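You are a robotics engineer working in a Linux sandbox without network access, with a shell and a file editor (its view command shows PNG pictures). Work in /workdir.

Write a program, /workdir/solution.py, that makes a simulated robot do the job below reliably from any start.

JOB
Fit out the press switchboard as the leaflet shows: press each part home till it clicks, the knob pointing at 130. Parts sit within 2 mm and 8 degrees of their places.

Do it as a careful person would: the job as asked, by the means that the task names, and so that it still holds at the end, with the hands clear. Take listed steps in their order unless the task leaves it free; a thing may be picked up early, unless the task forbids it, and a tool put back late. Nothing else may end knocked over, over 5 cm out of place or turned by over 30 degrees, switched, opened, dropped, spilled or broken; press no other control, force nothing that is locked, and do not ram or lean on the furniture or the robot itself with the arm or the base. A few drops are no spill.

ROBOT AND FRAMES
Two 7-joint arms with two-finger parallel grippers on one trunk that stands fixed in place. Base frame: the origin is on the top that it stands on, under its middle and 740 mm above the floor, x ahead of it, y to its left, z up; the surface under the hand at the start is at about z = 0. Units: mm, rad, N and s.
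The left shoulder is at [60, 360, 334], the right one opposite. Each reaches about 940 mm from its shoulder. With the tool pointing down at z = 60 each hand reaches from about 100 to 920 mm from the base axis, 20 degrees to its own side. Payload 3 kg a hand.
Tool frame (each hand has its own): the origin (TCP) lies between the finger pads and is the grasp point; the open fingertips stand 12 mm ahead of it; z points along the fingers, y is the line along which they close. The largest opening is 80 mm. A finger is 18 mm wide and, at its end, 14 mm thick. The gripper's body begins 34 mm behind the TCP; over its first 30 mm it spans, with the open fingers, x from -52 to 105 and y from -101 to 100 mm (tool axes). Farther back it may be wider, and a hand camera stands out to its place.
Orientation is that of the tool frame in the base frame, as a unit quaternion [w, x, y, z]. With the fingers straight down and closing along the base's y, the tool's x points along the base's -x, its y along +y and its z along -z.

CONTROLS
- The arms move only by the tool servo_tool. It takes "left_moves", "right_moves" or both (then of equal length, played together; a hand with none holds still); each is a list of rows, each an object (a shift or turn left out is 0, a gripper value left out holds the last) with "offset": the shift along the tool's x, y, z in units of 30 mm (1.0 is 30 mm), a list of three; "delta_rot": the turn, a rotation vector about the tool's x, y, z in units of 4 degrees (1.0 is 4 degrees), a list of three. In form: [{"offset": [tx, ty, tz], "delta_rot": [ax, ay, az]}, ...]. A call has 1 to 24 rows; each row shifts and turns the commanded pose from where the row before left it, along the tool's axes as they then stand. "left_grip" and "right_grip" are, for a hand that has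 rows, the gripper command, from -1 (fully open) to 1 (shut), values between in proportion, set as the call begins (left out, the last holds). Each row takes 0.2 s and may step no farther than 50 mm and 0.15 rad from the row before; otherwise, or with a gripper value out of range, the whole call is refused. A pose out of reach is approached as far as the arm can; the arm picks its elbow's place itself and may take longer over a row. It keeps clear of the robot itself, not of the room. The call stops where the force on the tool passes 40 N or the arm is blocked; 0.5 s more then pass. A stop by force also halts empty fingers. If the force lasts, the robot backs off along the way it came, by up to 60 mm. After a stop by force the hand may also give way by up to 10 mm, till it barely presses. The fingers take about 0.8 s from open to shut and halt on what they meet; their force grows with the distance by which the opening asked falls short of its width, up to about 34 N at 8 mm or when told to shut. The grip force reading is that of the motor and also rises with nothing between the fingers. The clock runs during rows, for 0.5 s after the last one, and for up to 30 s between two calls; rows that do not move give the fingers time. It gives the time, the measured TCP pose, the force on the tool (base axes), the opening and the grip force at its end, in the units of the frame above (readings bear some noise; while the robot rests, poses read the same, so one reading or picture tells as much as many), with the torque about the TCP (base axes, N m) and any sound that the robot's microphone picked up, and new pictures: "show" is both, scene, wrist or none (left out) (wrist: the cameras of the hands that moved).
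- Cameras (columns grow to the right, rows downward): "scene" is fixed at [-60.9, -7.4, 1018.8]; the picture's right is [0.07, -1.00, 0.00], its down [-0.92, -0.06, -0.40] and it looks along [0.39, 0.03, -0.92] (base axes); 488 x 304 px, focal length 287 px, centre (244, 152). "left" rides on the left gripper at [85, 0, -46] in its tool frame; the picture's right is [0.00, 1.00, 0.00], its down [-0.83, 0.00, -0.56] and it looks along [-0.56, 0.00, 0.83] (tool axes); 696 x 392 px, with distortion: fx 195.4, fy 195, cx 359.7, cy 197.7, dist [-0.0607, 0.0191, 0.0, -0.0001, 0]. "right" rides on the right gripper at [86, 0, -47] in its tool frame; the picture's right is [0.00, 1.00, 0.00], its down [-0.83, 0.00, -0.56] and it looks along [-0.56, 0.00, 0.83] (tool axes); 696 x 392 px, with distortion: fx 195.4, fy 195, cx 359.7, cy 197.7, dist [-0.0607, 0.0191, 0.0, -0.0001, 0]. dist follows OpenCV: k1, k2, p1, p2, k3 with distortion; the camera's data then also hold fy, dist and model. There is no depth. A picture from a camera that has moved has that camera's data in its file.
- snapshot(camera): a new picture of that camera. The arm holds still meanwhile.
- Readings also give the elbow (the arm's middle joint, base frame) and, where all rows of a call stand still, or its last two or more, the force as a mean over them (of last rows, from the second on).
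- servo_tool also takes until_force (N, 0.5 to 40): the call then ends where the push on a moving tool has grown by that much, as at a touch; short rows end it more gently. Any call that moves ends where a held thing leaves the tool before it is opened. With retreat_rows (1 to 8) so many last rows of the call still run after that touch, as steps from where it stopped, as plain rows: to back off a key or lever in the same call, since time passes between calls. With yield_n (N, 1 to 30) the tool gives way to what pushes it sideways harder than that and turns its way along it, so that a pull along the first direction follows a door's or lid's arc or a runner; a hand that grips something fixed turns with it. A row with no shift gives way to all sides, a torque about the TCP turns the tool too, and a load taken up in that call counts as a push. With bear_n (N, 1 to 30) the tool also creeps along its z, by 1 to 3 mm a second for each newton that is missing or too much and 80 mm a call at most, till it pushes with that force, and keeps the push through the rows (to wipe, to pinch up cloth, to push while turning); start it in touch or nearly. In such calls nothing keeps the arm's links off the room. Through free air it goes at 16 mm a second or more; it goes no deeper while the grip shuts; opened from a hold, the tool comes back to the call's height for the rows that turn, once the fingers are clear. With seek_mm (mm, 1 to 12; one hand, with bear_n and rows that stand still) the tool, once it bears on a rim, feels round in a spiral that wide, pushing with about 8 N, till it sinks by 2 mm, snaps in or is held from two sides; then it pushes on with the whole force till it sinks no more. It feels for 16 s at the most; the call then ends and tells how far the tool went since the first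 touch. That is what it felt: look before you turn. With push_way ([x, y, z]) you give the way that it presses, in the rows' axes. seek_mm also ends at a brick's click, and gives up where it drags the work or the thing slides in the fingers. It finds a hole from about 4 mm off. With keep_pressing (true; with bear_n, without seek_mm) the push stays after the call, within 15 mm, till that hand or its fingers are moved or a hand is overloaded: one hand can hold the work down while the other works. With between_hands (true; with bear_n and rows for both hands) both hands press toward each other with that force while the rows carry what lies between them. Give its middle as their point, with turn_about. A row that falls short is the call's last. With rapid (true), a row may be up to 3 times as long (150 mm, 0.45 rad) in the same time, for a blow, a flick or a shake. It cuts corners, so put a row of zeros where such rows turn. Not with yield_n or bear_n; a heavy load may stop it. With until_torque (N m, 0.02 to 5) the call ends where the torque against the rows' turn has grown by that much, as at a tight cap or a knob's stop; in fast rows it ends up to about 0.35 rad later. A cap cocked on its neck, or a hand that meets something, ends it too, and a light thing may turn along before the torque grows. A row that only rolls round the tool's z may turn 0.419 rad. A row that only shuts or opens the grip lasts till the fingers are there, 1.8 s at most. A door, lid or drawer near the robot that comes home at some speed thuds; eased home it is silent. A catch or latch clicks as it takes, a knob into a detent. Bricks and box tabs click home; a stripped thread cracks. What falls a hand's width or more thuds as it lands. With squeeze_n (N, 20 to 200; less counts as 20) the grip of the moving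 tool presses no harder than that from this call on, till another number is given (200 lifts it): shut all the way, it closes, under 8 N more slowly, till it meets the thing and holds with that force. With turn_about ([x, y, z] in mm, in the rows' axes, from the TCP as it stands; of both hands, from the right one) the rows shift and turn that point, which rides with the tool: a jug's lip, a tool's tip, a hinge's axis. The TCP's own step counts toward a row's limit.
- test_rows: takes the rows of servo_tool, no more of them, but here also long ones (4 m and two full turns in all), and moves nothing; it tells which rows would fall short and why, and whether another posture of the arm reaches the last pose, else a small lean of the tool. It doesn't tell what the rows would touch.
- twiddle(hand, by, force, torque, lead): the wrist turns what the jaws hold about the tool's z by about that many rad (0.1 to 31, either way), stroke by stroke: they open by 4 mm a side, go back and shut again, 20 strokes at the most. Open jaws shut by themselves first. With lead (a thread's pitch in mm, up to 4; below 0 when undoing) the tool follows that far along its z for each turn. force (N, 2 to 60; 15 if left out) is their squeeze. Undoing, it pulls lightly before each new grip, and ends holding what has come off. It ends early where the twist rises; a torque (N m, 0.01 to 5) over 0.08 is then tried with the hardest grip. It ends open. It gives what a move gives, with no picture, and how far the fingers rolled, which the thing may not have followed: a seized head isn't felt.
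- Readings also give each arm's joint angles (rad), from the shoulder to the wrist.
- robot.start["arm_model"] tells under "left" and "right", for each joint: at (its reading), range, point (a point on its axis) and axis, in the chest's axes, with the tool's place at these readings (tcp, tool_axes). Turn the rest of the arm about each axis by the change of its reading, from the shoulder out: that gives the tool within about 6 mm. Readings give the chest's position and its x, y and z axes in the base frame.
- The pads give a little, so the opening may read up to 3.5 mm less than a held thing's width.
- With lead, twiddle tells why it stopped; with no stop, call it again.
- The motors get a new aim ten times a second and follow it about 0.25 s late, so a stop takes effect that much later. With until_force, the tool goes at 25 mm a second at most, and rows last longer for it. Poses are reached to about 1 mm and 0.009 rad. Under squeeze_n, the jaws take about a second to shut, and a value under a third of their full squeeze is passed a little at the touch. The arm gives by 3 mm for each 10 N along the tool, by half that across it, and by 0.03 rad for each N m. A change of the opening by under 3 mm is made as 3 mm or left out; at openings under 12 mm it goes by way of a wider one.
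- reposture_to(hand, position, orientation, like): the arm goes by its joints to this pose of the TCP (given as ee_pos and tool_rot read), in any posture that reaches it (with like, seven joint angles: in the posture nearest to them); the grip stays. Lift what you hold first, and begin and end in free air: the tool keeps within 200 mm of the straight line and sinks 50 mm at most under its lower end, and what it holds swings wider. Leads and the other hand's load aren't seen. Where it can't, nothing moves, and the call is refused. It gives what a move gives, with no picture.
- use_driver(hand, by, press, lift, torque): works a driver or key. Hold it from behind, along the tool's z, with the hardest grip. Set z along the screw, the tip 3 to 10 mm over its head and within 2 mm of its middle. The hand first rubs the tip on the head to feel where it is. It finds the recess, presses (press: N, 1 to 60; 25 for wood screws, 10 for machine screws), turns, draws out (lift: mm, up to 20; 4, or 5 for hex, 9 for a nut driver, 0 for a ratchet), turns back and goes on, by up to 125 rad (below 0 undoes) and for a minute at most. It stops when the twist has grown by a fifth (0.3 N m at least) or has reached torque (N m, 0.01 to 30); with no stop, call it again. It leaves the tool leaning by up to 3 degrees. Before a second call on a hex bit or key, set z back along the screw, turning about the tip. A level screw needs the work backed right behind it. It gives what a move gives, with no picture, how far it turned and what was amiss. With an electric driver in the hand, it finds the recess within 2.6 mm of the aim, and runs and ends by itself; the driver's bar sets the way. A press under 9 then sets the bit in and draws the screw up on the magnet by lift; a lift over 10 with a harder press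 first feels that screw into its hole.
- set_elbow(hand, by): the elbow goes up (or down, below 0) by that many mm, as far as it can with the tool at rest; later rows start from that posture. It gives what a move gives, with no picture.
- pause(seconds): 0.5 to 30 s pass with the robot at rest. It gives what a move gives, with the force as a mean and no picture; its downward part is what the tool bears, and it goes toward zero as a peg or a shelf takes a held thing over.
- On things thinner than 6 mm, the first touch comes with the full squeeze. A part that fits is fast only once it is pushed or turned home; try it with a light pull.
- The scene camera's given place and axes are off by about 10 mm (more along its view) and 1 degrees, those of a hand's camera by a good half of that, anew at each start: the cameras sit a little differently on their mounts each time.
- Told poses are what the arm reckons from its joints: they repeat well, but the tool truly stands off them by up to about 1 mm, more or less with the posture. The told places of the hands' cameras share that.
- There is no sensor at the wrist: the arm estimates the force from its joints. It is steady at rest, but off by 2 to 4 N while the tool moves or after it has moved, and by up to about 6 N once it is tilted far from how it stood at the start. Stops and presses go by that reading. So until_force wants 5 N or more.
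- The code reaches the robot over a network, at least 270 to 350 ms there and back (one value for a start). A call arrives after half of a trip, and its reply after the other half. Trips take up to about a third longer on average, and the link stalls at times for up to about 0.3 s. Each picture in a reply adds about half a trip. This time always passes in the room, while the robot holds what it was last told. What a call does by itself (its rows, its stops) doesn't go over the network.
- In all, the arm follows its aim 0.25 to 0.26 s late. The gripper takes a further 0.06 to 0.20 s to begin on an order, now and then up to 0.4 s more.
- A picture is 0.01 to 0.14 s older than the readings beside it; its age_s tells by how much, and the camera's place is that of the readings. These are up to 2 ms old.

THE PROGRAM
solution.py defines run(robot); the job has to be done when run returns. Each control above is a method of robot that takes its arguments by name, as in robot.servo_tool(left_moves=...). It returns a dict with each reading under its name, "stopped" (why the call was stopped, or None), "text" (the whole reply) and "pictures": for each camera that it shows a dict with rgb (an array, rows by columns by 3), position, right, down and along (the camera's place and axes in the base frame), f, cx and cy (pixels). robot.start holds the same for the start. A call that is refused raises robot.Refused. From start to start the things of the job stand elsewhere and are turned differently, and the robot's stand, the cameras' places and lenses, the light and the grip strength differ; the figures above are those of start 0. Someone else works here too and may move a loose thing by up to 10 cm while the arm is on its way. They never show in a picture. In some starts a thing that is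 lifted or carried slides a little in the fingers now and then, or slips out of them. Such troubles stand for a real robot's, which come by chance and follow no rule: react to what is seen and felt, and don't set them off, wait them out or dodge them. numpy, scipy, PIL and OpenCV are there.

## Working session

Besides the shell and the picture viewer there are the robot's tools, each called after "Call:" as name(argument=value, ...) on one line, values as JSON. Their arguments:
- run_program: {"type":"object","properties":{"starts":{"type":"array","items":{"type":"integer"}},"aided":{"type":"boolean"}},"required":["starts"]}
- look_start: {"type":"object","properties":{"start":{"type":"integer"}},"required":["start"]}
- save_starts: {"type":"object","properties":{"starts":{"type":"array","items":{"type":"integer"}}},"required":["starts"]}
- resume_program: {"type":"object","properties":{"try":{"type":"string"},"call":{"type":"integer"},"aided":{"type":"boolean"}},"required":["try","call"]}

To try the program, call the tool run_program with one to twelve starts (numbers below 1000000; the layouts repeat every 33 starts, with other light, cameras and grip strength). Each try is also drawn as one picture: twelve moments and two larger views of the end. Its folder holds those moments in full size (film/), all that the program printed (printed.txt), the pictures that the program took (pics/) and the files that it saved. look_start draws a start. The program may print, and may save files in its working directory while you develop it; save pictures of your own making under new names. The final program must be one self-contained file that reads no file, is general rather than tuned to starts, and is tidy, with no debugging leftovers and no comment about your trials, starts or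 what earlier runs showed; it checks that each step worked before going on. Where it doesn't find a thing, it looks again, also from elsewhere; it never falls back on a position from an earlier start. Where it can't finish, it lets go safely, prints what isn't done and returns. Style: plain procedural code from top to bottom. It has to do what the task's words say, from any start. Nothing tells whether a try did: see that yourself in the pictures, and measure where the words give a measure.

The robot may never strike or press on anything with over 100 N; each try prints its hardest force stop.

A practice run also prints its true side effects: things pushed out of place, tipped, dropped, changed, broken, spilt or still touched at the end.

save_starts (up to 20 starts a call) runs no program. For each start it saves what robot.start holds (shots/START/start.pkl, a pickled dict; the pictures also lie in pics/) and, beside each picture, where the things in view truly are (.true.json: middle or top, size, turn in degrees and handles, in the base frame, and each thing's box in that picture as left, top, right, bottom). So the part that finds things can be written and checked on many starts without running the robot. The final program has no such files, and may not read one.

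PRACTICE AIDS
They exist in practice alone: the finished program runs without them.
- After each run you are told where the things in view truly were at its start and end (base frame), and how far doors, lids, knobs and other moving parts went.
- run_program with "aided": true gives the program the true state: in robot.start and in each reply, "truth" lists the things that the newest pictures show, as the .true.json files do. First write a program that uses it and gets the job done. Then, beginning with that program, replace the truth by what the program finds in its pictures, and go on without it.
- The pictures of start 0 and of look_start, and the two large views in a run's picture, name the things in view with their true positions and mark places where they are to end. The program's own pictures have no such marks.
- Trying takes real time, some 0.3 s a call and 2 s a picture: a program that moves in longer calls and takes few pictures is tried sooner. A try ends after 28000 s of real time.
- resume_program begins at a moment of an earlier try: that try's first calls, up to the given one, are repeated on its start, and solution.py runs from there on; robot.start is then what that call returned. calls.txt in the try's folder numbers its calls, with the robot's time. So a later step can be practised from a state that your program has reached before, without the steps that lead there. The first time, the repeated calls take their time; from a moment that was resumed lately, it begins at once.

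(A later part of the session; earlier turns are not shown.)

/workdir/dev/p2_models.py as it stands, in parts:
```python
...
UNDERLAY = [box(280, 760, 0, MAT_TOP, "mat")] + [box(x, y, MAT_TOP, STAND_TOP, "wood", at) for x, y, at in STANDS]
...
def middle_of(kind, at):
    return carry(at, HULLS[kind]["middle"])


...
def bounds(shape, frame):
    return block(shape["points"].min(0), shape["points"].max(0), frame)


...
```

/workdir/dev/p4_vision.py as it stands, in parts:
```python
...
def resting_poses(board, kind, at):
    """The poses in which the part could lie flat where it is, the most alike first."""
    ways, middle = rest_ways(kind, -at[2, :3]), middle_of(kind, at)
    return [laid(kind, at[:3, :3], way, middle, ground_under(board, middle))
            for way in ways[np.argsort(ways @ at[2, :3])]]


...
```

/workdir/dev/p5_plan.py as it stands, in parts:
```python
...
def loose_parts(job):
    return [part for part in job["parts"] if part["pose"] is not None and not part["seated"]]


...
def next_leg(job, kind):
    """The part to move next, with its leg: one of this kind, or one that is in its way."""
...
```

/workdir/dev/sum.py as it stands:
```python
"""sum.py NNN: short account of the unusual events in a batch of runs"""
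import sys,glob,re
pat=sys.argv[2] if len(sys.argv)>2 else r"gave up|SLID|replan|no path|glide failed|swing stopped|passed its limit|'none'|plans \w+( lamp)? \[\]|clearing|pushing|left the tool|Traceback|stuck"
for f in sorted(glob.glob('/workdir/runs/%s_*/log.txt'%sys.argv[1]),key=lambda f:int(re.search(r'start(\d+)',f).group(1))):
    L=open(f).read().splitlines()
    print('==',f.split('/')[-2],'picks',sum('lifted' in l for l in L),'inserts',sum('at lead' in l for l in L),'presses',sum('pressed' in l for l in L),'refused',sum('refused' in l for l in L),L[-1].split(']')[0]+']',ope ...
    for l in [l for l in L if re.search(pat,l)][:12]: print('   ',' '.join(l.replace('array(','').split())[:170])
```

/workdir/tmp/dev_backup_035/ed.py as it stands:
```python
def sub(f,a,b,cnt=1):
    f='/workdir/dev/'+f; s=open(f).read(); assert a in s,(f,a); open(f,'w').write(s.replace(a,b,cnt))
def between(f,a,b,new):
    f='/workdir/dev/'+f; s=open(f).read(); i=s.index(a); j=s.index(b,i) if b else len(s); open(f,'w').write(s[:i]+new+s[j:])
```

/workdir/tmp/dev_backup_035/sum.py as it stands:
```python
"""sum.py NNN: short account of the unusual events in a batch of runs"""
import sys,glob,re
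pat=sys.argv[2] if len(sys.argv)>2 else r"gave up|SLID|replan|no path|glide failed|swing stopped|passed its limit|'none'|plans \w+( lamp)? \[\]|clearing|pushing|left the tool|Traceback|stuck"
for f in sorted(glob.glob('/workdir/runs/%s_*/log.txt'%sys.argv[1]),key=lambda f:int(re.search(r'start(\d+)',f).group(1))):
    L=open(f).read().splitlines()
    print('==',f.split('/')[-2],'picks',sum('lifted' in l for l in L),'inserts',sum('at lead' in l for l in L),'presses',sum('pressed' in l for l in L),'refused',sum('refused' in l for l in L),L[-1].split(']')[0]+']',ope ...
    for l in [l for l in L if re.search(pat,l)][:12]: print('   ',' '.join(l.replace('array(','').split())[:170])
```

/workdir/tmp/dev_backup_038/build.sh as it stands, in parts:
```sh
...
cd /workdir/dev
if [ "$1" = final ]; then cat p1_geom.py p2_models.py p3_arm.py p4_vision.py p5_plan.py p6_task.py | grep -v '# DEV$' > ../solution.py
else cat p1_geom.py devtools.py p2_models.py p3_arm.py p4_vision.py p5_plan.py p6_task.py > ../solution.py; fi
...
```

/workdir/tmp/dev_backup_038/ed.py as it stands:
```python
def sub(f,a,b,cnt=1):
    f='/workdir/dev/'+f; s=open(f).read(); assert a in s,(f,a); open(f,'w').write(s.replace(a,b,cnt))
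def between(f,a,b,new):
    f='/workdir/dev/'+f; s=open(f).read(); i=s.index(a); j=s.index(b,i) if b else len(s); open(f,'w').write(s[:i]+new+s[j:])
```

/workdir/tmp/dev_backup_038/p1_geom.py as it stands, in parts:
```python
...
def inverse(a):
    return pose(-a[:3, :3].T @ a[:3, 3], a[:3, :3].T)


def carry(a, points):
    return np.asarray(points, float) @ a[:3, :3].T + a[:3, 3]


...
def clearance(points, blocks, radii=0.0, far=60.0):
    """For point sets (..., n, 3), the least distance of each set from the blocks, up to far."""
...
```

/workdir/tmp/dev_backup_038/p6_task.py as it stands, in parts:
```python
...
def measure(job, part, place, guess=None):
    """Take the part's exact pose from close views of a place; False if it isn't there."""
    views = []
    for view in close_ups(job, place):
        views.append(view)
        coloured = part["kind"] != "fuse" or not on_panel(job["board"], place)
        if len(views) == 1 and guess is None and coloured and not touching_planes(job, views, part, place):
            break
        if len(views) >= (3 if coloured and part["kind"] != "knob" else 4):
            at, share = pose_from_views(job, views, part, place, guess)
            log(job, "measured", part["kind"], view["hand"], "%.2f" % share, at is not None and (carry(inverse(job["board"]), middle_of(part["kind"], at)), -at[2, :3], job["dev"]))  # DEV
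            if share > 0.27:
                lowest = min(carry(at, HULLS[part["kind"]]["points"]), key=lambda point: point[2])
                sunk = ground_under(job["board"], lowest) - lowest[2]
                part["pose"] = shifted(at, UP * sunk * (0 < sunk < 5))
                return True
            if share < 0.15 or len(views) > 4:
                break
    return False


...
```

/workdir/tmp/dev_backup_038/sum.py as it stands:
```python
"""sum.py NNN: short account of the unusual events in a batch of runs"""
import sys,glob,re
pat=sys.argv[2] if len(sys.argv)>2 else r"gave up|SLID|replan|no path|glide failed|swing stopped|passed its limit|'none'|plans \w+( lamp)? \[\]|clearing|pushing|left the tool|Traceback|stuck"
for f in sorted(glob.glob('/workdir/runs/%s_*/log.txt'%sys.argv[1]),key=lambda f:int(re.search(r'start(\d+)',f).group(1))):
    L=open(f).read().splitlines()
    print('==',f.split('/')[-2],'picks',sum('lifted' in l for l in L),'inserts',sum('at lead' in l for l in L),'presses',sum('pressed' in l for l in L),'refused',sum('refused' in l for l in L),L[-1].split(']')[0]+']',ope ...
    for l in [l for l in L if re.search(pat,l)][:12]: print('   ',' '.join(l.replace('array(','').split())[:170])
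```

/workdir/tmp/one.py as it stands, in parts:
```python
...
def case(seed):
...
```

Call:
run_program(starts=[251,223,224,225,226,227,228,229,230,231,232,233])

```text
start 251: the program ran to its end; ended at 1108 s after 549 calls; force stops 0; side effects: none; picture: runs/042_start251/film.png
truly, at the start (base frame, mm): fuse carrier middle [248.0, -149.0, 24.0], turned 72.0 degrees; fuse carrier middle [165.0, -499.0, 12.0], turned -178.0 degrees; heater relay middle [313.0, -98.0, 27.0], turned -50.0 degrees; press timer middle [472.0, -198.0, 34.0], turned 5.0 degrees; red pilot lamp middle [276.0, -598.0, 23.0], turned -28.0 degrees; green pilot lamp middle [254.0, -734.0, 23.0], turned -172.0 degrees; heat knob middle [240.0, -782.0, 22.0], turned 102.0 degrees; terminal cover middle [418.0, -629.0, 23.0], turned 47.0 degrees; blue work shorts middle [626.0, -80.0, 33.0], its own corners (two of the hem, then the upper outer ends) [[574.0, -72.0, 1.0], [579.0, -189.0, 1.0], [687.0, -203.0, 3.0], [714.0, -54.0, 3.0]], the middle of its top edge [642.0, -158.0, 1.0], 18% lying open; press switchboard middle [365.0, -420.0, 41.0], turned -90.0 degrees; electrical parts board middle [365.0, -420.0, 13.0], turned -90.0 degrees; switchboard leaflet middle [623.0, -659.0, 133.0], turned -88.0 degrees
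truly, at the end (base frame, mm): fuse carrier middle [406.0, -358.0, 74.0], turned 90.0 degrees; fuse carrier middle [406.0, -308.0, 74.0], turned -90.0 degrees; heater relay middle [410.0, -430.0, 82.0], turned -90.0 degrees; press timer middle [409.0, -512.0, 89.0], turned -90.0 degrees; red pilot lamp middle [318.0, -308.0, 70.0], turned 154.0 degrees; green pilot lamp middle [317.0, -358.0, 70.0], turned 97.0 degrees; heat knob middle [313.0, -430.0, 65.0], turned -92.0 degrees; terminal cover middle [312.0, -512.0, 63.0], turned 90.0 degrees; wooden stacking cup middle [310.0, 590.0, 17.0], turned -90.0 degrees
All parts have clicked home.

start 223: the program ran to its end; ended at 1399 s after 679 calls; force stops 0; side effects: none; picture: runs/042_start223/film.png
truly, at the start (base frame, mm): fuse carrier middle [361.0, 171.0, 24.0], turned 14.0 degrees; fuse carrier middle [183.0, 89.0, 12.0], turned 170.0 degrees; heater relay middle [377.0, 284.0, 27.0], turned -132.0 degrees; press timer middle [212.0, 257.0, 31.0], turned 180.0 degrees; red pilot lamp middle [264.0, -229.0, 23.0], turned -120.0 degrees; green pilot lamp middle [212.0, -325.0, 11.0], turned -11.0 degrees; heat knob middle [276.0, -325.0, 22.0], turned -72.0 degrees; terminal cover middle [357.0, -285.0, 23.0], turned -39.0 degrees; switchboard leaflet middle [630.0, -231.0, 133.0], turned -89.0 degrees; blue work shorts middle [626.0, 319.0, 33.0], its own corners (two of the hem, then the upper outer ends) [[574.0, 328.0, 1.0], [579.0, 211.0, 1.0], [687.0, 197.0, 3.0], [714.0, 346.0, 3.0]], the middle of its top edge [642.0, 241.0, 1.0], 18% lying open; press switchboard middle [365.0, -20.0, 41.0], turned -90.0 degrees; electrical parts board middle [365.0, -20.0,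 13.0], turned -90.0 degrees
truly, at the end (base frame, mm): fuse carrier middle [406.0, 92.0, 74.0], turned 90.0 degrees; fuse carrier middle [406.0, 42.0, 74.0], turned 90.0 degrees; heater relay middle [410.0, -30.0, 82.0], turned -90.0 degrees; press timer middle [410.0, -112.0, 89.0], turned -90.0 degrees; red pilot lamp middle [317.0, 92.0, 70.0], turned -176.0 degrees; green pilot lamp middle [317.0, 42.0, 70.0], turned 155.0 degrees; heat knob middle [313.0, -30.0, 65.0], turned -92.0 degrees; terminal cover middle [313.0, -112.0, 63.0], turned -90.0 degrees
All parts have clicked home.

start 224: the program ran to its end; ended at 1079 s after 523 calls; force stops 0; side effects: none; picture: runs/042_start224/film.png
truly, at the start (base frame, mm): fuse carrier middle [449.0, 256.0, 24.0], turned -90.0 degrees; fuse carrier middle [292.0, 436.0, 24.0], turned 60.0 degrees; heater relay middle [385.0, 377.0, 27.0], turned 110.0 degrees; press timer middle [219.0, 180.0, 33.0], turned -180.0 degrees; red pilot lamp middle [240.0, -261.0, 23.0], turned -162.0 degrees; green pilot lamp middle [199.0, -107.0, 15.0], turned -157.0 degrees; heat knob middle [204.0, -206.0, 10.0], turned -75.0 degrees; terminal cover middle [370.0, -126.0, 23.0], turned -30.0 degrees; switchboard leaflet middle [623.0, -128.0, 133.0], turned -92.0 degrees; blue work shorts middle [626.0, 419.0, 33.0], its own corners (two of the hem, then the upper outer ends) [[574.0, 428.0, 1.0], [579.0, 311.0, 1.0], [687.0, 297.0, 3.0], [714.0, 446.0, 3.0]], the middle of its top edge [642.0, 341.0, 1.0], 18% lying open; press switchboard middle [365.0, 80.0, 41.0], turned -90.0 degrees; electrical parts board middle [365.0, 80.0, 13.0], turned -90.0 degrees
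truly, at the end (base frame, mm): fuse carrier middle [406.0, 192.0, 74.0], turned 90.0 degrees; fuse carrier middle [406.0, 142.0, 74.0], turned 90.0 degrees; heater relay middle [410.0, 70.0, 82.0], turned -90.0 degrees; press timer middle [410.0, -12.0, 89.0], turned -90.0 degrees; red pilot lamp middle [317.0, 192.0, 70.0], turned -156.0 degrees; green pilot lamp middle [317.0, 142.0, 70.0], turned 38.0 degrees; heat knob middle [313.0, 70.0, 65.0], turned -89.0 degrees; terminal cover middle [313.0, -12.0, 63.0], turned -90.0 degrees
All parts have clicked home.

start 225: the program ran to its end; ended at 1022 s after 518 calls; force stops 1, the hardest at 40 N; side effects: none; picture: runs/042_start225/film.png
truly, at the start (base frame, mm): fuse carrier middle [462.0, 349.0, 24.0], turned 161.0 degrees; fuse carrier middle [244.0, 231.0, 24.0], turned -97.0 degrees; heater relay middle [432.0, 237.0, 27.0], turned 158.0 degrees; press timer middle [203.0, 154.0, 29.0], turned -180.0 degrees; red pilot lamp middle [233.0, -192.0, 23.0], turned -151.0 degrees; green pilot lamp middle [212.0, -339.0, 11.0], turned -8.0 degrees; heat knob middle [285.0, -390.0, 22.0], turned -25.0 degrees; terminal cover middle [362.0, -208.0, 23.0], turned -10.0 degrees; switchboard leaflet middle [625.0, -214.0, 133.0], turned -89.0 degrees; blue work shorts middle [626.0, 319.0, 33.0], its own corners (two of the hem, then the upper outer ends) [[574.0, 328.0, 1.0], [579.0, 211.0, 1.0], [687.0, 197.0, 3.0], [714.0, 346.0, 3.0]], the middle of its top edge [642.0, 241.0, 1.0], 18% lying open; press switchboard middle [365.0, -20.0, 41.0], turned -90.0 degrees; electrical parts board middle [365.0, -20.0, 13.0], turned -90.0 degrees
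truly, at the end (base frame, mm): fuse carrier middle [405.0, 42.0, 74.0], turned 90.0 degrees; fuse carrier middle [405.0, 92.0, 74.0], turned 90.0 degrees; heater relay middle [410.0, -30.0, 82.0], turned -90.0 degrees; press timer middle [410.0, -112.0, 89.0], turned -90.0 degrees; red pilot lamp middle [317.0, 92.0, 70.0], turned 29.0 degrees; green pilot lamp middle [317.0, 42.0, 70.0], turned -2.0 degrees; heat knob middle [313.0, -30.0, 65.0], turned -90.0 degrees; terminal cover middle [313.0, -112.0, 63.0], turned 90.0 degrees
All parts have clicked home.

start 226: the program ran to its end; ended at 1524 s after 769 calls; force stops 0; side effects: none; picture: runs/042_start226/film.png
truly, at the start (base frame, mm): fuse carrier middle [138.0, -218.0, 12.0], turned 177.0 degrees; fuse carrier middle [275.0, -27.0, 24.0], turned 12.0 degrees; heater relay middle [211.0, -17.0, 27.0], turned 157.0 degrees; press timer middle [262.0, -135.0, 49.0], turned 43.0 degrees; red pilot lamp middle [149.0, -641.0, 15.0], turned -137.0 degrees; green pilot lamp middle [138.0, -730.0, 11.0], turned 129.0 degrees; heat knob middle [220.0, -585.0, 22.0], turned 55.0 degrees; terminal cover middle [317.0, -638.0, 23.0], turned 126.0 degrees; blue work shorts middle [576.0, -31.0, 33.0], its own corners (two of the hem, then the upper outer ends) [[524.0, -22.0, 1.0], [529.0, -139.0, 1.0], [637.0, -153.0, 3.0], [664.0, -4.0, 3.0]], the middle of its top edge [592.0, -109.0, 1.0], 18% lying open
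truly, at the end (base frame, mm): fuse carrier middle [356.0, -258.0, 74.0], turned 90.0 degrees; fuse carrier middle [355.0, -308.0, 74.0], turned 90.0 degrees; heater relay middle [360.0, -380.0, 82.0], turned -90.0 degrees; press timer middle [360.0, -462.0, 89.0], turned -90.0 degrees; red pilot lamp middle [267.0, -258.0, 70.0], turned 48.0 degrees; green pilot lamp middle [267.0, -308.0, 70.0], turned -98.0 degrees; heat knob middle [263.0, -380.0, 65.0], turned -89.0 degrees; terminal cover middle [263.0, -462.0, 63.0], turned 90.0 degrees
All parts have clicked home.

start 227: the program ran to its end; ended at 928 s after 491 calls; force stops 0; side effects: none; picture: runs/042_start227/film.png
truly, at the start (base frame, mm): fuse carrier middle [478.0, 303.0, 24.0], turned -180.0 degrees; fuse carrier middle [211.0, 274.0, 14.0], turned 177.0 degrees; heater relay middle [211.0, 144.0, 23.0], turned -180.0 degrees; press timer middle [355.0, 444.0, 34.0], turned 90.0 degrees; red pilot lamp middle [255.0, -340.0, 11.0], turned 135.0 degrees; green pilot lamp middle [236.0, -134.0, 23.0], turned -41.0 degrees; heat knob middle [244.0, -197.0, 22.0], turned 30.0 degrees; terminal cover middle [458.0, -156.0, 23.0], turned 167.0 degrees; switchboard leaflet middle [627.0, -93.0, 133.0], turned -90.0 degrees; press switchboard middle [365.0, 80.0, 41.0], turned -90.0 degrees; electrical parts board middle [365.0, 80.0, 13.0], turned -90.0 degrees; blue work shorts middle [626.0, 420.0, 33.0], its own corners (two of the hem, then the upper outer ends) [[573.0, 428.0, 1.0], [578.0, 311.0, 1.0], [687.0, 297.0, 3.0], [714.0, 446.0, 3.0]], the middle of its top edge [642.0, 342.0, 1.0], 18% lying open
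truly, at the end (base frame, mm): fuse carrier middle [407.0, 192.0, 74.0], turned -90.0 degrees; fuse carrier middle [407.0, 142.0, 74.0], turned -90.0 degrees; heater relay middle [411.0, 70.0, 82.0], turned -90.0 degrees; press timer middle [411.0, -12.0, 89.0], turned -90.0 degrees; red pilot lamp middle [318.0, 192.0, 70.0], turned 52.0 degrees; green pilot lamp middle [318.0, 142.0, 70.0], turned -153.0 degrees; heat knob middle [314.0, 70.0, 65.0], turned -91.0 degrees; terminal cover middle [314.0, -12.0, 63.0], turned -90.0 degrees
All parts have clicked home.

start 228: the program ran to its end; ended at 1052 s after 522 calls; force stops 0; side effects: none; picture: runs/042_start228/film.png
truly, at the start (base frame, mm): fuse carrier middle [303.0, -225.0, 24.0], turned -90.0 degrees; fuse carrier middle [212.0, -383.0, 20.0], turned -133.0 degrees; heater relay middle [291.0, -129.0, 27.0], turned -19.0 degrees; press timer middle [375.0, -119.0, 34.0], turned 117.0 degrees; red pilot lamp middle [185.0, -749.0, 11.0], turned 173.0 degrees; green pilot lamp middle [244.0, -660.0, 23.0], turned 126.0 degrees; heat knob middle [253.0, -775.0, 22.0], turned 50.0 degrees; terminal cover middle [454.0, -686.0, 23.0], turned -24.0 degrees; blue work shorts middle [626.0, -130.0, 33.0], its own corners (two of the hem, then the upper outer ends) [[574.0, -122.0, 1.0], [579.0, -239.0, 1.0], [687.0, -253.0, 3.0], [714.0, -104.0, 3.0]], the middle of its top edge [643.0, -208.0, 1.0], 18% lying open; green tray middle [380.0, 192.0, 20.0], turned -90.0 degrees
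truly, at the end (base frame, mm): fuse carrier middle [406.0, -408.0, 74.0], turned 90.0 degrees; fuse carrier middle [406.0, -358.0, 74.0], turned -90.0 degrees; heater relay middle [410.0, -480.0, 82.0], turned -90.0 degrees; press timer middle [410.0, -562.0, 89.0], turned -90.0 degrees; red pilot lamp middle [317.0, -358.0, 70.0], turned -78.0 degrees; green pilot lamp middle [317.0, -408.0, 70.0], turned -101.0 degrees; heat knob middle [313.0, -480.0, 65.0], turned -90.0 degrees; terminal cover middle [313.0, -562.0, 63.0], turned -90.0 degrees; pressed foil bowl middle [303.0, 791.0, 17.0], turned -90.0 degrees
All parts have clicked home.

start 229: the program ran to its end; ended at 1009 s after 523 calls; force stops 0; side effects: none; picture: runs/042_start229/film.png
truly, at the start (base frame, mm): fuse carrier middle [201.0, 140.0, 14.0], turned 142.0 degrees; fuse carrier middle [234.0, 263.0, 24.0], turned -68.0 degrees; heater relay middle [232.0, 327.0, 27.0], turned -165.0 degrees; press timer middle [377.0, 394.0, 34.0], turned 133.0 degrees; red pilot lamp middle [191.0, -56.0, 11.0], turned -122.0 degrees; green pilot lamp middle [231.0, -113.0, 23.0], turned 88.0 degrees; heat knob middle [253.0, -327.0, 10.0], turned -109.0 degrees; terminal cover middle [383.0, -121.0, 23.0], turned 65.0 degrees; switchboard leaflet middle [619.0, -108.0, 133.0], turned -90.0 degrees; blue work shorts middle [626.0, 419.0, 33.0], its own corners (two of the hem, then the upper outer ends) [[574.0, 428.0, 1.0], [579.0, 311.0, 1.0], [687.0, 297.0, 3.0], [714.0, 446.0, 3.0]], the middle of its top edge [642.0, 341.0, 1.0], 18% lying open; press switchboard middle [365.0, 80.0, 41.0], turned -90.0 degrees; electrical parts board middle [365.0, 80.0, 13.0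], turned -90.0 degrees
truly, at the end (base frame, mm): fuse carrier middle [405.0, 142.0, 74.0], turned 90.0 degrees; fuse carrier middle [405.0, 192.0, 74.0], turned 90.0 degrees; heater relay middle [410.0, 70.0, 82.0], turned -90.0 degrees; press timer middle [410.0, -12.0, 89.0], turned -90.0 degrees; red pilot lamp middle [317.0, 192.0, 70.0], turned 18.0 degrees; green pilot lamp middle [317.0, 142.0, 70.0], turned 147.0 degrees; heat knob middle [313.0, 70.0, 65.0], turned -89.0 degrees; terminal cover middle [313.0, -12.0, 63.0], turned -90.0 degrees
All parts have clicked home.

start 230: the program ran to its end; ended at 897 s after 454 calls; force stops 0; side effects: none; picture: runs/042_start230/film.png
truly, at the start (base frame, mm): fuse carrier middle [337.0, -13.0, 14.0], turned 112.0 degrees; fuse carrier middle [234.0, -111.0, 24.0], turned -86.0 degrees; heater relay middle [322.0, -245.0, 27.0], turned 168.0 degrees; press timer middle [173.0, -171.0, 34.0], turned 171.0 degrees; red pilot lamp middle [180.0, -576.0, 23.0], turned 173.0 degrees; green pilot lamp middle [213.0, -711.0, 23.0], turned 116.0 degrees; heat knob middle [263.0, -783.0, 22.0], turned -104.0 degrees; terminal cover middle [300.0, -630.0, 23.0], turned -144.0 degrees; blue work shorts middle [576.0, -81.0, 33.0], its own corners (two of the hem, then the upper outer ends) [[524.0, -72.0, 1.0], [529.0, -189.0, 1.0], [637.0, -203.0, 3.0], [664.0, -54.0, 3.0]], the middle of its top edge [592.0, -159.0, 1.0], 18% lying open
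truly, at the end (base frame, mm): fuse carrier middle [356.0, -358.0, 74.0], turned 90.0 degrees; fuse carrier middle [355.0, -308.0, 74.0], turned 90.0 degrees; heater relay middle [360.0, -430.0, 82.0], turned -90.0 degrees; press timer middle [360.0, -513.0, 89.0], turned -90.0 degrees; red pilot lamp middle [267.0, -308.0, 70.0], turned 71.0 degrees; green pilot lamp middle [267.0, -358.0, 70.0], turned -30.0 degrees; heat knob middle [263.0, -430.0, 65.0], turned -89.0 degrees; terminal cover middle [263.0, -512.0, 63.0], turned -90.0 degrees; wooden stacking cup middle [260.0, 590.0, 17.0], turned -90.0 degrees
All parts have clicked home.

start 231: the program ran to its end; ended at 1264 s after 606 calls; force stops 1, the hardest at 40 N; side effects: none; picture: runs/042_start231/film.png
truly, at the start (base frame, mm): fuse carrier middle [212.0, 181.0, 20.0], turned 131.0 degrees; fuse carrier middle [242.0, 266.0, 24.0], turned -20.0 degrees; heater relay middle [451.0, 355.0, 27.0], turned 76.0 degrees; press timer middle [425.0, 190.0, 49.0], turned -90.0 degrees; red pilot lamp middle [191.0, -265.0, 15.0], turned -10.0 degrees; green pilot lamp middle [312.0, -387.0, 23.0], turned -62.0 degrees; heat knob middle [244.0, -317.0, 22.0], turned -95.0 degrees; terminal cover middle [334.0, -232.0, 23.0], turned 59.0 degrees; switchboard leaflet middle [620.0, -235.0, 133.0], turned -91.0 degrees; blue work shorts middle [626.0, 320.0, 33.0], its own corners (two of the hem, then the upper outer ends) [[573.0, 328.0, 1.0], [578.0, 211.0, 1.0], [687.0, 197.0, 3.0], [714.0, 346.0, 3.0]], the middle of its top edge [642.0, 242.0, 1.0], 18% lying open; press switchboard middle [365.0, -20.0, 41.0], turned -90.0 degrees; electrical parts board middle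 [365.0, -20.0, 13.0], turned -90.0 degrees
truly, at the end (base frame, mm): fuse carrier middle [406.0, 92.0, 74.0], turned -90.0 degrees; fuse carrier middle [406.0, 42.0, 74.0], turned 90.0 degrees; heater relay middle [410.0, -30.0, 83.0], turned -90.0 degrees; press timer middle [410.0, -112.0, 89.0], turned -90.0 degrees; red pilot lamp middle [317.0, 92.0, 70.0], turned -96.0 degrees; green pilot lamp middle [317.0, 42.0, 70.0], turned 133.0 degrees; heat knob middle [313.0, -30.0, 65.0], turned -92.0 degrees; terminal cover middle [313.0, -112.0, 63.0], turned 90.0 degrees
All parts have clicked home.

start 232: the program ran to its end; ended at 1061 s after 517 calls; force stops 0; side effects: none; picture: runs/042_start232/film.png
truly, at the start (base frame, mm): fuse carrier middle [386.0, 181.0, 24.0], turned -158.0 degrees; fuse carrier middle [346.0, 313.0, 24.0], turned 126.0 degrees; heater relay middle [253.0, 322.0, 27.0], turned -142.0 degrees; press timer middle [198.0, 191.0, 28.0], turned 180.0 degrees; red pilot lamp middle [312.0, -353.0, 23.0], turned 0.0 degrees; green pilot lamp middle [271.0, -267.0, 23.0], turned 153.0 degrees; heat knob middle [271.0, -431.0, 10.0], turned 129.0 degrees; terminal cover middle [362.0, -207.0, 23.0], turned -24.0 degrees; switchboard leaflet middle [623.0, -196.0, 133.0], turned -88.0 degrees; blue work shorts middle [626.0, 319.0, 33.0], its own corners (two of the hem, then the upper outer ends) [[574.0, 328.0, 1.0], [579.0, 211.0, 1.0], [687.0, 197.0, 3.0], [714.0, 346.0, 3.0]], the middle of its top edge [642.0, 241.0, 1.0], 18% lying open; press switchboard middle [365.0, -20.0, 41.0], turned -90.0 degrees; electrical parts board middle [365.0, -20.0, 13.0], turned -90.0 degrees
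truly, at the end (base frame, mm): fuse carrier middle [405.0, 92.0, 74.0], turned 90.0 degrees; fuse carrier middle [405.0, 42.0, 74.0], turned -90.0 degrees; heater relay middle [410.0, -30.0, 82.0], turned -90.0 degrees; press timer middle [410.0, -112.0, 89.0], turned -90.0 degrees; red pilot lamp middle [317.0, 92.0, 70.0], turned -132.0 degrees; green pilot lamp middle [317.0, 42.0, 70.0], turned 92.0 degrees; heat knob middle [313.0, -30.0, 65.0], turned -88.0 degrees; terminal cover middle [313.0, -112.0, 63.0], turned -89.0 degrees
All parts have clicked home.

start 233: the program ran to its end; ended at 1062 s after 513 calls; force stops 0; side effects: none; picture: runs/042_start233/film.png
truly, at the start (base frame, mm): fuse carrier middle [303.0, -136.0, 24.0], turned 142.0 degrees; fuse carrier middle [207.0, -272.0, 14.0], turned 175.0 degrees; heater relay middle [362.0, -289.0, 27.0], turned -61.0 degrees; press timer middle [445.0, -108.0, 34.0], turned 73.0 degrees; red pilot lamp middle [161.0, -787.0, 11.0], turned 22.0 degrees; green pilot lamp middle [272.0, -739.0, 23.0], turned -75.0 degrees; heat knob middle [284.0, -844.0, 22.0], turned 106.0 degrees; terminal cover middle [399.0, -748.0, 23.0], turned 94.0 degrees; blue work shorts middle [626.0, -130.0, 33.0], its own corners (two of the hem, then the upper outer ends) [[574.0, -122.0, 1.0], [579.0, -239.0, 1.0], [687.0, -253.0, 3.0], [714.0, -104.0, 3.0]], the middle of its top edge [643.0, -208.0, 1.0], 18% lying open; green tray middle [380.0, 192.0, 20.0], turned -90.0 degrees
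truly, at the end (base frame, mm): fuse carrier middle [406.0, -358.0, 74.0], turned 90.0 degrees; fuse carrier middle [406.0, -408.0, 75.0], turned -90.0 degrees; heater relay middle [410.0, -480.0, 82.0], turned -90.0 degrees; press timer middle [410.0, -562.0, 89.0], turned -90.0 degrees; red pilot lamp middle [317.0, -358.0, 70.0], turned -170.0 degrees; green pilot lamp middle [317.0, -408.0, 70.0], turned 113.0 degrees; heat knob middle [313.0, -480.0, 65.0], turned -89.0 degrees; terminal cover middle [313.0, -562.0, 63.0], turned 91.0 degrees
All parts have clicked home.
```

```bash
cd /workdir
python dev/sum.py 042 | cut -c1-210 | head -70; cat tmp/one0.txt tmp/one1.txt | wc -l; grep -h FAIL tmp/one0.txt tmp/one1.txt
```

```text
== 042_start223 picks 16 inserts 10 presses 8 refused 0 [1391|117|v108] All parts have clicked home.
    [209|25|v37] plans fuse ['right w60 cost 8.2 b18>b18 az-60 lay [ -24. -334. 25.] [-0. 1. 0.3] THEN right w44 cost 5.2 b50>c56 az90', 'none']
    [268|27|v41] plans fuse ['right w44 cost 4.6 b58>c48 az90', 'none']
    [368|33|v48] plans fuse ['right w44 cost 1.2 b42>c4 az-89', 'none']
    [404|38|v53] plans fuse ['left w44 cost 2.0 b42>c24 az-90', 'none']
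    [478|39|v55] plans fuse ['none']
    [478|43|v55] clearing fuse right pushing [12.4 46.4 0. ] cost -14.5 c11 z 44
    [787|71|v68] laid [ 0.1 0. 71.6] [ 0.2 -0.1 -0.1] stopped in row 2 (right hand): the held thing left the tool; the commanded pose is now the measured one
    [1045|102|v86] clearing knob left w32 cost 5.8 c12>c12 az-109 lay [ -20. -180. 12.] [-0. -0. -1.] THEN left w32 cost 1.8 b12>b12 az0
    [1276|112|v98] rise failed left stopped in row 4 (left hand): the held thing left the tool; the commanded pose is now the measured one [ 0.1 0.4 51.7] [-0. -0.2 -0.2]
    [1277|112|v98] gave up knob 0.0 False [ 345.3 -197.2 114.4] ['snap'] None
== 042_start224 picks 12 inserts 8 presses 6 refused 2 [1068|76|v76] All parts have clicked home.
    [112|11|v19] glide failed left stopped in row 6 (left hand): the arm was blocked (arm near the robot's body); the commanded pose is now the measured one [41. 28.7 6.8] [ 
== 042_start225 picks 12 inserts 8 presses 7 refused 2 [1012|72|v75] All parts have clicked home.
    [234|25|v38] at pick [ 0.1 -0.1 -0.7] [ 0.1 -0.1 0.1] stopped in row 6 (left hand): the force on the tool passed its limit at 40 N (the readings are from after the stop);
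== 042_start226 picks 18 inserts 8 presses 6 refused 0 [1515|118|v140] All parts have clicked home.
    [216|23|v37] plans fuse ['right w44 cost 4.9 b42>c64 az90', 'none']
    [287|24|v39] plans fuse ['none']
    [287|28|v39] clearing fuse left pushing [ 0. 72. 0.] cost -9.1 c26 z 34
    [352|31|v44] gave up fuse 0.0 False [ 127.7 -149.6 95.1] ['snap'] stopped in row 5 (left hand): the held thing left the tool; the commanded pose is now the measured one
    [639|50|v65] swing stopped right [ 1.8 -0.1 -1. 2.7 0.5 0.6 -1.6] [1.271, -0.038, -0.375, 2.665, 0.621, 0.702, -2.037] stopped (right hand): the held thing left the tool;
    [641|50|v65] gave up relay 0.0 False [271.7 -29.7 145.8] ['snap', 'thud'] stopped (right hand): the held thing left the tool; the commanded pose is now the measured one
    [696|56|v69] swing stopped left [-0.5 0.5 1.5 2.5 -1.1 0.8 -1.2] [-0.443, 0.459, 1.475, 2.55, -1.122, 0.744, -1.223] stopped (left hand): the held thing left the tool; th
    [698|56|v69] gave up relay 0.0 False [281.1 -30.2 150.5] ['snap', 'thud'] stopped (left hand): the held thing left the tool; the commanded pose is now the measured one
    [827|66|v82] swing stopped right [-0.7 -0.3 1.1 2.6 0.7 1. -1.6] [-0.634, -0.218, 1.028, 2.611, 0.642, 1.016, -1.693] stopped (right hand): the held thing left the tool; 
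    [829|66|v82] gave up relay 0.0 False [ 385.3 -175.3 178.9] ['snap', 'thud', 'thud'] stopped (right hand): the held thing left the tool; the commanded pose is now the meas
    [842|67|v85] plans relay ['none']
    [842|72|v85] stuck relay
== 042_start227 picks 12 inserts 8 presses 4 refused 1 [918|73|v74] All parts have clicked home.
== 042_start228 picks 11 inserts 8 presses 5 refused 0 [1045|100|v86] All parts have clicked home.
    [350|33|v43] plans fuse ['none']
    [350|37|v43] clearing fuse right pushing [ -0. -120. 0.] cost -4.2 c11 z 32
    [362|37|v43] plans fuse ['none']
    [362|42|v43] clearing fuse right pushing [ -0. -120. 0.] cost -4.1 c11 z 32
    [453|46|v54] plans fuse ['none']
    [453|51|v54] clearing fuse right pushing [ -31.1 -115.9 0. ] cost -4.9 c11 z 32
    [493|53|v58] plans fuse ['none']
    [493|57|v58] clearing fuse right pushing [ -31.1 -115.9 0. ] cost -5.1 c11 z 32
== 042_start229 picks 12 inserts 8 presses 7 refused 2 [999|65|v72] All parts have clicked home.
    [544|41|v48] glide failed left None [ 12.1 -33.6 17.1] [-11.7 -3.4 -0.8]
    [673|49|v55] in hand 0.13 -18 SLID
    [673|49|v55] replan none
    [682|50|v55] gave up red lamp 18.8 True [ 355.4 -189.9 113.3] ['snap'] None
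== 042_start230 picks 11 inserts 8 presses 7 refused 1 [886|62|v66] All parts have clicked home.
== 042_start231 picks 15 inserts 8 presses 7 refused 0 [1255|105|v91] All parts have clicked home.
    [308|41|v39] clearing relay left w36 cost 6.3 b6>b6 az60 lay [ 68. -186. 27.] [-0. 1. -0.] THEN right w36 cost 3.4 c30>b60 az-90
    [382|61|v43] clearing timer right w44 cost 2.1 b11>b12 az-0 lay [ 40. -320. 23.] [-0. -0. -1.] THEN right w44 cost 0.6 c8>c8 az0
    [559|68|v53] in hand 0.20 -36 SLID
    [559|68|v53] replan left w44 cost 10.5 b54>b38 az-30 lay [-227. -96. 12.] [-0. 1. -0.] THEN left w44 cost 6.3 c26>b80 az90
    [626|71|v57] gave up fuse 0.0 False [ 164.6 -131.2 102.1] ['snap'] stopped in row 5 (left hand): the held thing left the tool; the commanded pose is now the measured one
    [1136|100|v85] pressed [0.5 0.2 0.4] [0. 0. 0.] ['snap'] stopped in row 3 (right hand): the force on the tool passed its limit at 40 N (the readings are from after the st
== 042_start232 picks 13 inserts 8 presses 6 refused 0 [1052|82|v87] All parts have clicked home.
    [259|26|v38] swing stopped left [ 0.3 -0.3 -0.2 3. -0.4 0.5 -0.8] [0.337, -0.26, -0.192, 2.976, -0.398, 0.532, -0.757] stopped (left hand): the held thing left the tool; 
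    [261|26|v38] gave up fuse 0.0 False [355.5 315.2 130.3] [] stopped (left hand): the held thing left the tool; the commanded pose is now the measured one
== 042_start233 picks 12 inserts 10 presses 5 refused 6 [1052|58|v81] All parts have clicked home.
    [379|28|v44] gave up timer 3.6 False [ 429.4 -143. 124.5] ['snap'] stopped in row 5 (right hand): the held thing left the tool; the commanded pose is now the measured one
    [600|36|v54] replan none
    [600|36|v54] swing stopped right [ 0.3 -0.7 -1.9 2.7 -1.9 -0.1 0.5] [0.817, -0.737, -2.197, 2.796, -2.217, -0.274, 0.346] stopped (right hand): the held thing left the to
    [602|36|v54] gave up green lamp 0.0 False [ 330.5 -487.7 132.5] [] stopped (right hand): the held thing left the tool; the commanded pose is now the measured one
    [798|47|v70] in hand 0.17 -18 SLID
    [798|49|v70] replan right w21 cost 8.1 b42>b42 az51 lay [-242. -343. 11.] [ 1. -0.1 0.1] THEN right w21 cost 5.4 b46>c48 az-132
== 042_start251 picks 12 inserts 8 presses 6 refused 0 [1102|82|v93] All parts have clicked home.
    [652|52|v57] plans red lamp ['none']
    [652|57|v57] clearing red lamp right pushing [-23.2 -6.2 0. ] cost -17.1 c11 z 30
    [730|60|v68] plans red lamp ['none']
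    [730|65|v68] clearing red lamp right pushing [-67.9 -67.9 0. ] cost -18.3 b0 z 30
85
FAIL 213 L5 green lamp at [ 108. -119.   23.] down [ 1.  -0.   0.1] 20s Gl~ Gl~ NONE
FAIL 215 L28 cover at [-107.   48.   27.] down [-1.  0. -0.] 51s C~ C~ C~ C~ C~ C~ C~ C~
FAIL 240 L29 green lamp at [107.  10.  26.] down [ 0. -0.  1.] 5s NONE
```

```bash
cd /workdir; grep -n -A22 "350|33|v43" runs/042_start228/log.txt | cut -c1-200 | head -40; grep -B4 -A4 "at pick.*40 N" runs/042_start225/log.txt | cut -c1-330
```

```text
49:[350|33|v43] out of reach right [-0.77, -0.03, 0.09, 2.93, -2.72, -0.43, -1.3] [ 205.3 -391.4   27.8] right hand would fall short: row 9 (row 9: the arm would meet the robot's body; short by 5.0 mm
50:[350|33|v43] plans fuse ['none']
51-[350|37|v43] clearing fuse right pushing [  -0. -120.    0.] cost -4.2 c11 z 32
52-[359|37|v43] out of reach right [-0.52, -0.1, 0.03, 2.98, -2.66, -0.39, -0.43] [ 211.2 -357.3   30.9] right hand would fall short: row 2, 3, 4, 5, 6, 7, 8, 9 (row 2: the arm would meet the robot's 
53-[360|37|v43] out of reach right [-0.52, -0.1, 0.03, 2.98, -2.66, -0.39, -0.43] [ 211.2 -357.3   30.9] right hand would fall short: row 2, 3, 4, 5, 6, 7, 8, 9 (row 2: the arm would meet the robot's 
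54-[362|37|v43] out of reach right [-0.52, -0.1, 0.03, 2.98, -2.66, -0.39, -0.43] [ 211.2 -357.3   30.9] right hand would fall short: row 2, 3, 4, 5, 6, 7, 8, 9 (row 2: the arm would meet the robot's 
55-[362|37|v43] plans fuse ['none']
56-[362|42|v43] clearing fuse right pushing [  -0. -120.    0.] cost -4.1 c11 z 32
57-[377|42|v44]   still fuse 0.50 52 [-0.1 -0.3 -0. ] [-0.   0.  -0.1]
58-[383|42|v44]   at pick [0.  0.  0.5] [-0.1  0.2  0.1] None [0.1, 0.5, 1.8]
59-[387|42|v44]   shoved [ -0.6 -44.2   2.6] [-0.2  0.2  0.1] stopped in row 11 (right hand): the force on the tool changed by as much as was asked; the commanded pose now lies on the row's line, as f
60-[389|42|v44] rise failed right None [ 0.3 -0.3 29.5] [ 0.2 -0.  -0. ]
61-[390|42|v44] rise failed right None [ 0.4 -0.2 29.5] [ 0.2 -0.  -0. ]
62-[417|43|v47] measured fuse right 0.04 (array([-156.5,  -33.9,   19.3]), array([-0.1, -1. , -0. ]), [-219, -219])
63-[443|44|v51] sightings fuse [array([-162.4,   59.5]), array([278.3,  11.4])]
64-[453|46|v54] measured fuse right 0.65 (array([-162.7,   60.6,   18.1]), array([ 0. , -0.5,  0.9]), [232, 232])
65-[453|46|v54] plans fuse ['none']
66-[453|51|v54] clearing fuse right pushing [ -31.1 -115.9    0. ] cost -4.9 c11 z 32
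67-[466|51|v55]   still fuse 0.57 73 [-0.3 -0.3 -0.1] [-0.  -0.1 -0. ]
68-[472|51|v55]   at pick [-0.5  0.1  0.4] [ 0.1 -0.1  0. ] None [1.5, 1.2, 1.5]
69-[474|51|v55]   shoved [ -2.3 -10.2   2.5] [ 0.  -0.1  0. ] stopped in row 4 (right hand): the force on the tool changed by as much as was asked; the commanded pose now lies on the row's line, as fa
70-[493|53|v58] measured fuse right 0.65 (array([-163.2,   61.3,   17.4]), array([ 0. , -0.6,  0.8]), [251, 251])
71-[493|53|v58] plans fuse ['none']
72-[493|57|v58] clearing fuse right pushing [ -31.1 -115.9    0. ] cost -5.1 c11 z 32
[211|19|v37] measured cover right 0.56 (array([  -3.1, -188. ,   22.8]), array([-0., -0., -1.]), [205, 205, 57, 57, 53, 53, 36, 36])
[211|25|v37] plans fuse ['left w44 cost 5.9 b42>c64 az90', 'right w44 cost 8.9 c6>c6 az-0 lay [-67. 340.  25.] [-0.  -1.   0.3] THEN left w44 cost 4.9 b42>c64 az90']
[228|25|v38]   still fuse 0.64 105 [-0.6  0.5 -0.1] [ 0.  -0.  -0.1]
[228|25|v38]   still relay 0.48 73 [-0.6  0.1 -0.2] [-0.   0.  -0.5]
[234|25|v38]   at pick [ 0.1 -0.1 -0.7] [ 0.1 -0.1  0.1] stopped in row 6 (left hand): the force on the tool passed its limit at 40 N (the readings are from after the stop); the commanded pose is now the measured one [-0.5, 0.2, 1.1]
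[238|25|v38]   gripped 43.2 44.0 [-0.5, 0.4, 1.3]
[239|25|v38]   lifted [-0.3 -0.2 13.4] [ 0.1 -0.1  0.1] None [-0.3, -0.4, 0.5]
[241|25|v38]   carry True [[451.0, 315.0, 170.0], [455.0, 273.0, 170.0], [455.0, 229.0, 170.0], [449.0, 185.0, 170.0], [440.0, 141.0, 170.0], [425.0, 96.0, 170.0], [405.0, 52.0, 135.0]]
[253|25|v39]   in hand 0.41 57 
```

```bash
cd /workdir; export OMP_NUM_THREADS=1 OPENBLAS_NUM_THREADS=1; 
cat > tmp/one_t.py <<'E'
import sys; sys.path.insert(0,'/workdir/tmp')
from one import *
NS['log']=lambda job,*w: print('     ',*w)
n,job,part=case(int(sys.argv[1])); kind=part['kind']; job['reserved']=[]; job['talk']=len(sys.argv)>3
print(job['board'][:3,3])
for p in loose_parts(job): print(p['kind'],carry(inverse(job['board']),middle_of(p['kind'],p['pose'])),-p['pose'][2,:3],p['pose'][:3,2])
for step in range(int(sys.argv[2])):
    thing,leg=next_leg(job,kind)
    if not leg: break
    if 'shift' in leg: thing['pose']=leg['target']
    elif leg['seated']: break
    else: thing['pose']=resting_poses(job['board'],thing['kind'],leg['target'])[0]
    print('->',thing['kind'],carry(inverse(job['board']),middle_of(thing['kind'],thing['pose'])))
E
python tmp/one_t.py 215 3 talk | cut -c1-200
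```

```text
[ 314.   -369.5     0.46]
cover [-107.45   47.63   26.52] [-1.  0. -0.] [ 1.   -0.02  0.  ]
      plans cover ['none']
        slide [ -0. -24.   0.] merit 157 ease 15.0 right pushing [ -0. -24.   0.] cost 6.8 c11 z 44
        slide [ -0. -48.   0.] merit 155 ease 15.0 right pushing [ -0. -48.   0.] cost 7.8 c11 z 44
      clearing cover right pushing [ -0. -24.   0.] cost 11.3 c11 z 44
-> cover [-107.44   23.63   26.52]
      plans cover ['none']
        slide [ -0. -24.   0.] merit 157 ease 15.0 right pushing [ -0. -24.   0.] cost 7.1 c11 z 44
      clearing cover right pushing [ -0. -24.   0.] cost 11.7 c11 z 44
-> cover [-107.43   -0.37   26.52]
      plans cover ['none']
        slide [ 0. 24.  0.] merit 157 ease 15.0 right pushing [ 0. 24.  0.] cost 6.8 c11 z 44
      clearing cover right pushing [ 0. 24.  0.] cost 11.3 c11 z 44
-> cover [-107.44   23.63   26.52]
```

```bash
cd /workdir; grep -A16 "829|66|v82" runs/042_start226/log.txt | cut -c1-200 | head -24; cat tmp/one0.txt tmp/one1.txt | wc -l; grep -h FAIL tmp/one0.txt tmp/one1.txt
```

```text
[829|66|v82]     heard thud travel reach
[829|66|v82] gave up relay 0.0 False [ 385.3 -175.3  178.9] ['snap', 'thud', 'thud'] stopped (right hand): the held thing left the tool; the commanded pose is now the measured one
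[842|67|v85] measured relay right 0.30 (array([ 59.8, 213.3,  17.4]), array([-0.,  1., -0.]), [6, 2, -3, -5])
[842|67|v85] plans relay ['none']
[842|72|v85] stuck relay
[855|73|v88] measured relay right 0.24 (array([ 61.1, 204.1,  17.1]), array([0.1, 1. , 0. ]), [-26, -32, -34, -34])
[861|73|v89] measured relay right 0.24 (array([ 60.7, 215.2,  17.2]), array([ 0.2, -1. ,  0. ]), [-40, -42, -43, -44])
[864|73|v90] measured relay right 0.19 (array([ 59.8, 214. ,  16. ]), array([ 0.,  1., -0.]), [-103, -110, -127, -127])
[878|75|v93] measured timer right 0.55 (array([-51.9, 234.8,  48.1]), array([-0.,  0., -1.]), [375, 301, 284, 277, 108, 97, 75, 63])
[903|76|v96] measured red lamp right 0.38 (array([-166.4, -272.2,   14.2]), array([-0., -0.,  1.]), [56])
[918|77|v99] measured green lamp right 0.54 (array([-177.5, -360.6,   10.6]), array([1. , 0.1, 0.1]), [125])
[938|78|v103] measured knob right 0.46 (array([ -94.9, -215.3,   21.9]), array([ 0.,  0., -1.]), [183, 82, 81, 73, -35, -45, -52, -66])
[954|79|v106] measured cover right 0.60 (array([   2. , -268.5,   22.2]), array([ 0., -0., -1.]), [249, 249, 104, 104, 83, 83, -46, -46])
[979|80|v110] sightings relay [array([130.1, 149.8]), array([ 91.9, 117.2])]
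[998|81|v113] measured relay right 0.45 (array([119.1, 157.7,  28.1]), array([-1., -0.,  0.]), [145, 46, -10, -21])
[998|86|v113] plans relay ['right w30 cost 5.5 c10>c10 az60 lay [ -8. 326.  30.] [-1. -0. -0.] THEN right w30 cost 1.8 b54>c36 az-0']
[1006|86|v114]   still relay 0.40 35 [ 0.7 -0.7 -0.1] [ 0.   0.1 -0.1]
[1012|86|v114]   at pick [0.3 0.4 0.1] [-0.   0.1  0. ] None [-0.5, 1.5, 3.4]
89
FAIL 213 L5 green lamp at [ 108. -119.   23.] down [ 1.  -0.   0.1] 20s Gl~ Gl~ NONE
FAIL 215 L28 cover at [-107.   48.   27.] down [-1.  0. -0.] 51s C~ C~ C~ C~ C~ C~ C~ C~
FAIL 240 L29 green lamp at [107.  10.  26.] down [ 0. -0.  1.] 5s NONE
```

```bash
cd /workdir; cat > /tmp/e1.py <<'E'
from ed import *
sub('p6_task.py','''            if share > 0.27:
                lowest =''','''            stands = [bounds(shape, job["board"]) for shape in UNDERLAY]
            if share > 0.27 and clearance(middle_of(part["kind"], at)[None], stands) > 0:
                lowest =''')
E
cd dev; PYTHONPATH=. python /tmp/e1.py; cd ..; grep -n "def pose_from_views" -A48 dev/p4_vision.py; sleep 560; cat tmp/one0.txt tmp/one1.txt | wc -l; grep -h FAIL tmp/one0.txt tmp/one1.txt
```

```text
511:def pose_from_views(job, views, part, place, guess=None):
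512-    """The part's pose near a place or a guess, from several views, and the share of its outline that they confirm."""
513-    kind, others = part["kind"], scenery(job, part)
514-    planes = touching_planes(job, views, part, place)
515-    starts = rough_poses(kind, np.vstack(planes), 6) if len(planes) > 1 else []
516-    guesses, strange = [] if guess is None else [guess], None
517-    if kind in ROUND and starts:
518-        starts += resting_poses(job["board"], kind, starts[0])
519-    if kind == "fuse" and on_panel(job["board"], place, 30):
520-        lines = [lines_in(view) for view in views]
521-        starts += line_poses(job, views, lines, kind, place)
522-        strange = [layers * edgeless(job, view, part) for view, layers in zip(views, lines)]
523-    if kind == "knob" and on_panel(job["board"], place):
524-        leans = [about(2, k * np.pi / 3) @ about(1, lean) for lean in (0.3, 0.9, 1.5) for k in range(6)]
525-        guesses += [pose(place, rot) @ pose(-HULLS[kind]["middle"]) for rot in leans]
526-    plain = SHAPES[kind][:{"relay": 1, "timer": 1, "knob": 3, "cover": 1}.get(kind)]
527-    rough = [fit(job, views, plain, at, others, (5, 3, 2)) for at in starts]
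528-    rough += [fit(job, views, plain, at, others, (10, 7, 5, 3, 2)) for at in guesses]
529-    rough = [result for result in rough if sunk_in(job, kind, result[0]) < 6]
530-    if strange:
531-        rough = [result for result in rough if not on_panel(job["board"], middle_of(kind, result[0]))
532-                 or on_lines(job, views, strange, 1, creases(kind), result[0][None])[0] > 0.055]
533-    if not rough:
534-        return None, 0
535-    rough.sort(key=lambda result: -result[2])
536-    options = [at for result in rough[:5 if kind == "knob" else 1] for at in lookalikes(kind, result[0])]
537-    if kind == "knob":
538-        options = [pointer_turned(job, views, at) for at in options]
539-    reaches = (5, 3, 2) if kind == "cover" else (2, 2)
540-    results = sorted((settled_fit(job, views, part, at, reaches) for at in options), key=lambda result: -result[2])
541-    job["dev"] = [round(r[2]) for r in results if r is results[0] or gap(r[0], results[0][0])[1] > 0.4]  # DEV
542-    return results[0][:2]
204
FAIL 45 L30 red lamp at [108. -69.  26.] down [-0. -0.  1.] 5s NONE
FAIL 213 L5 green lamp at [ 108. -119.   23.] down [ 1.  -0.   0.1] 20s Gl~ Gl~ NONE
FAIL 215 L28 cover at [-107.   48.   27.] down [-1.  0. -0.] 51s C~ C~ C~ C~ C~ C~ C~ C~
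FAIL 240 L29 green lamp at [107.  10.  26.] down [ 0. -0.  1.] 5s NONE
FAIL 262 L24 knob at [ 107. -106.   28.] down [ 1. -0.  0.] 8s K~ NONE
```

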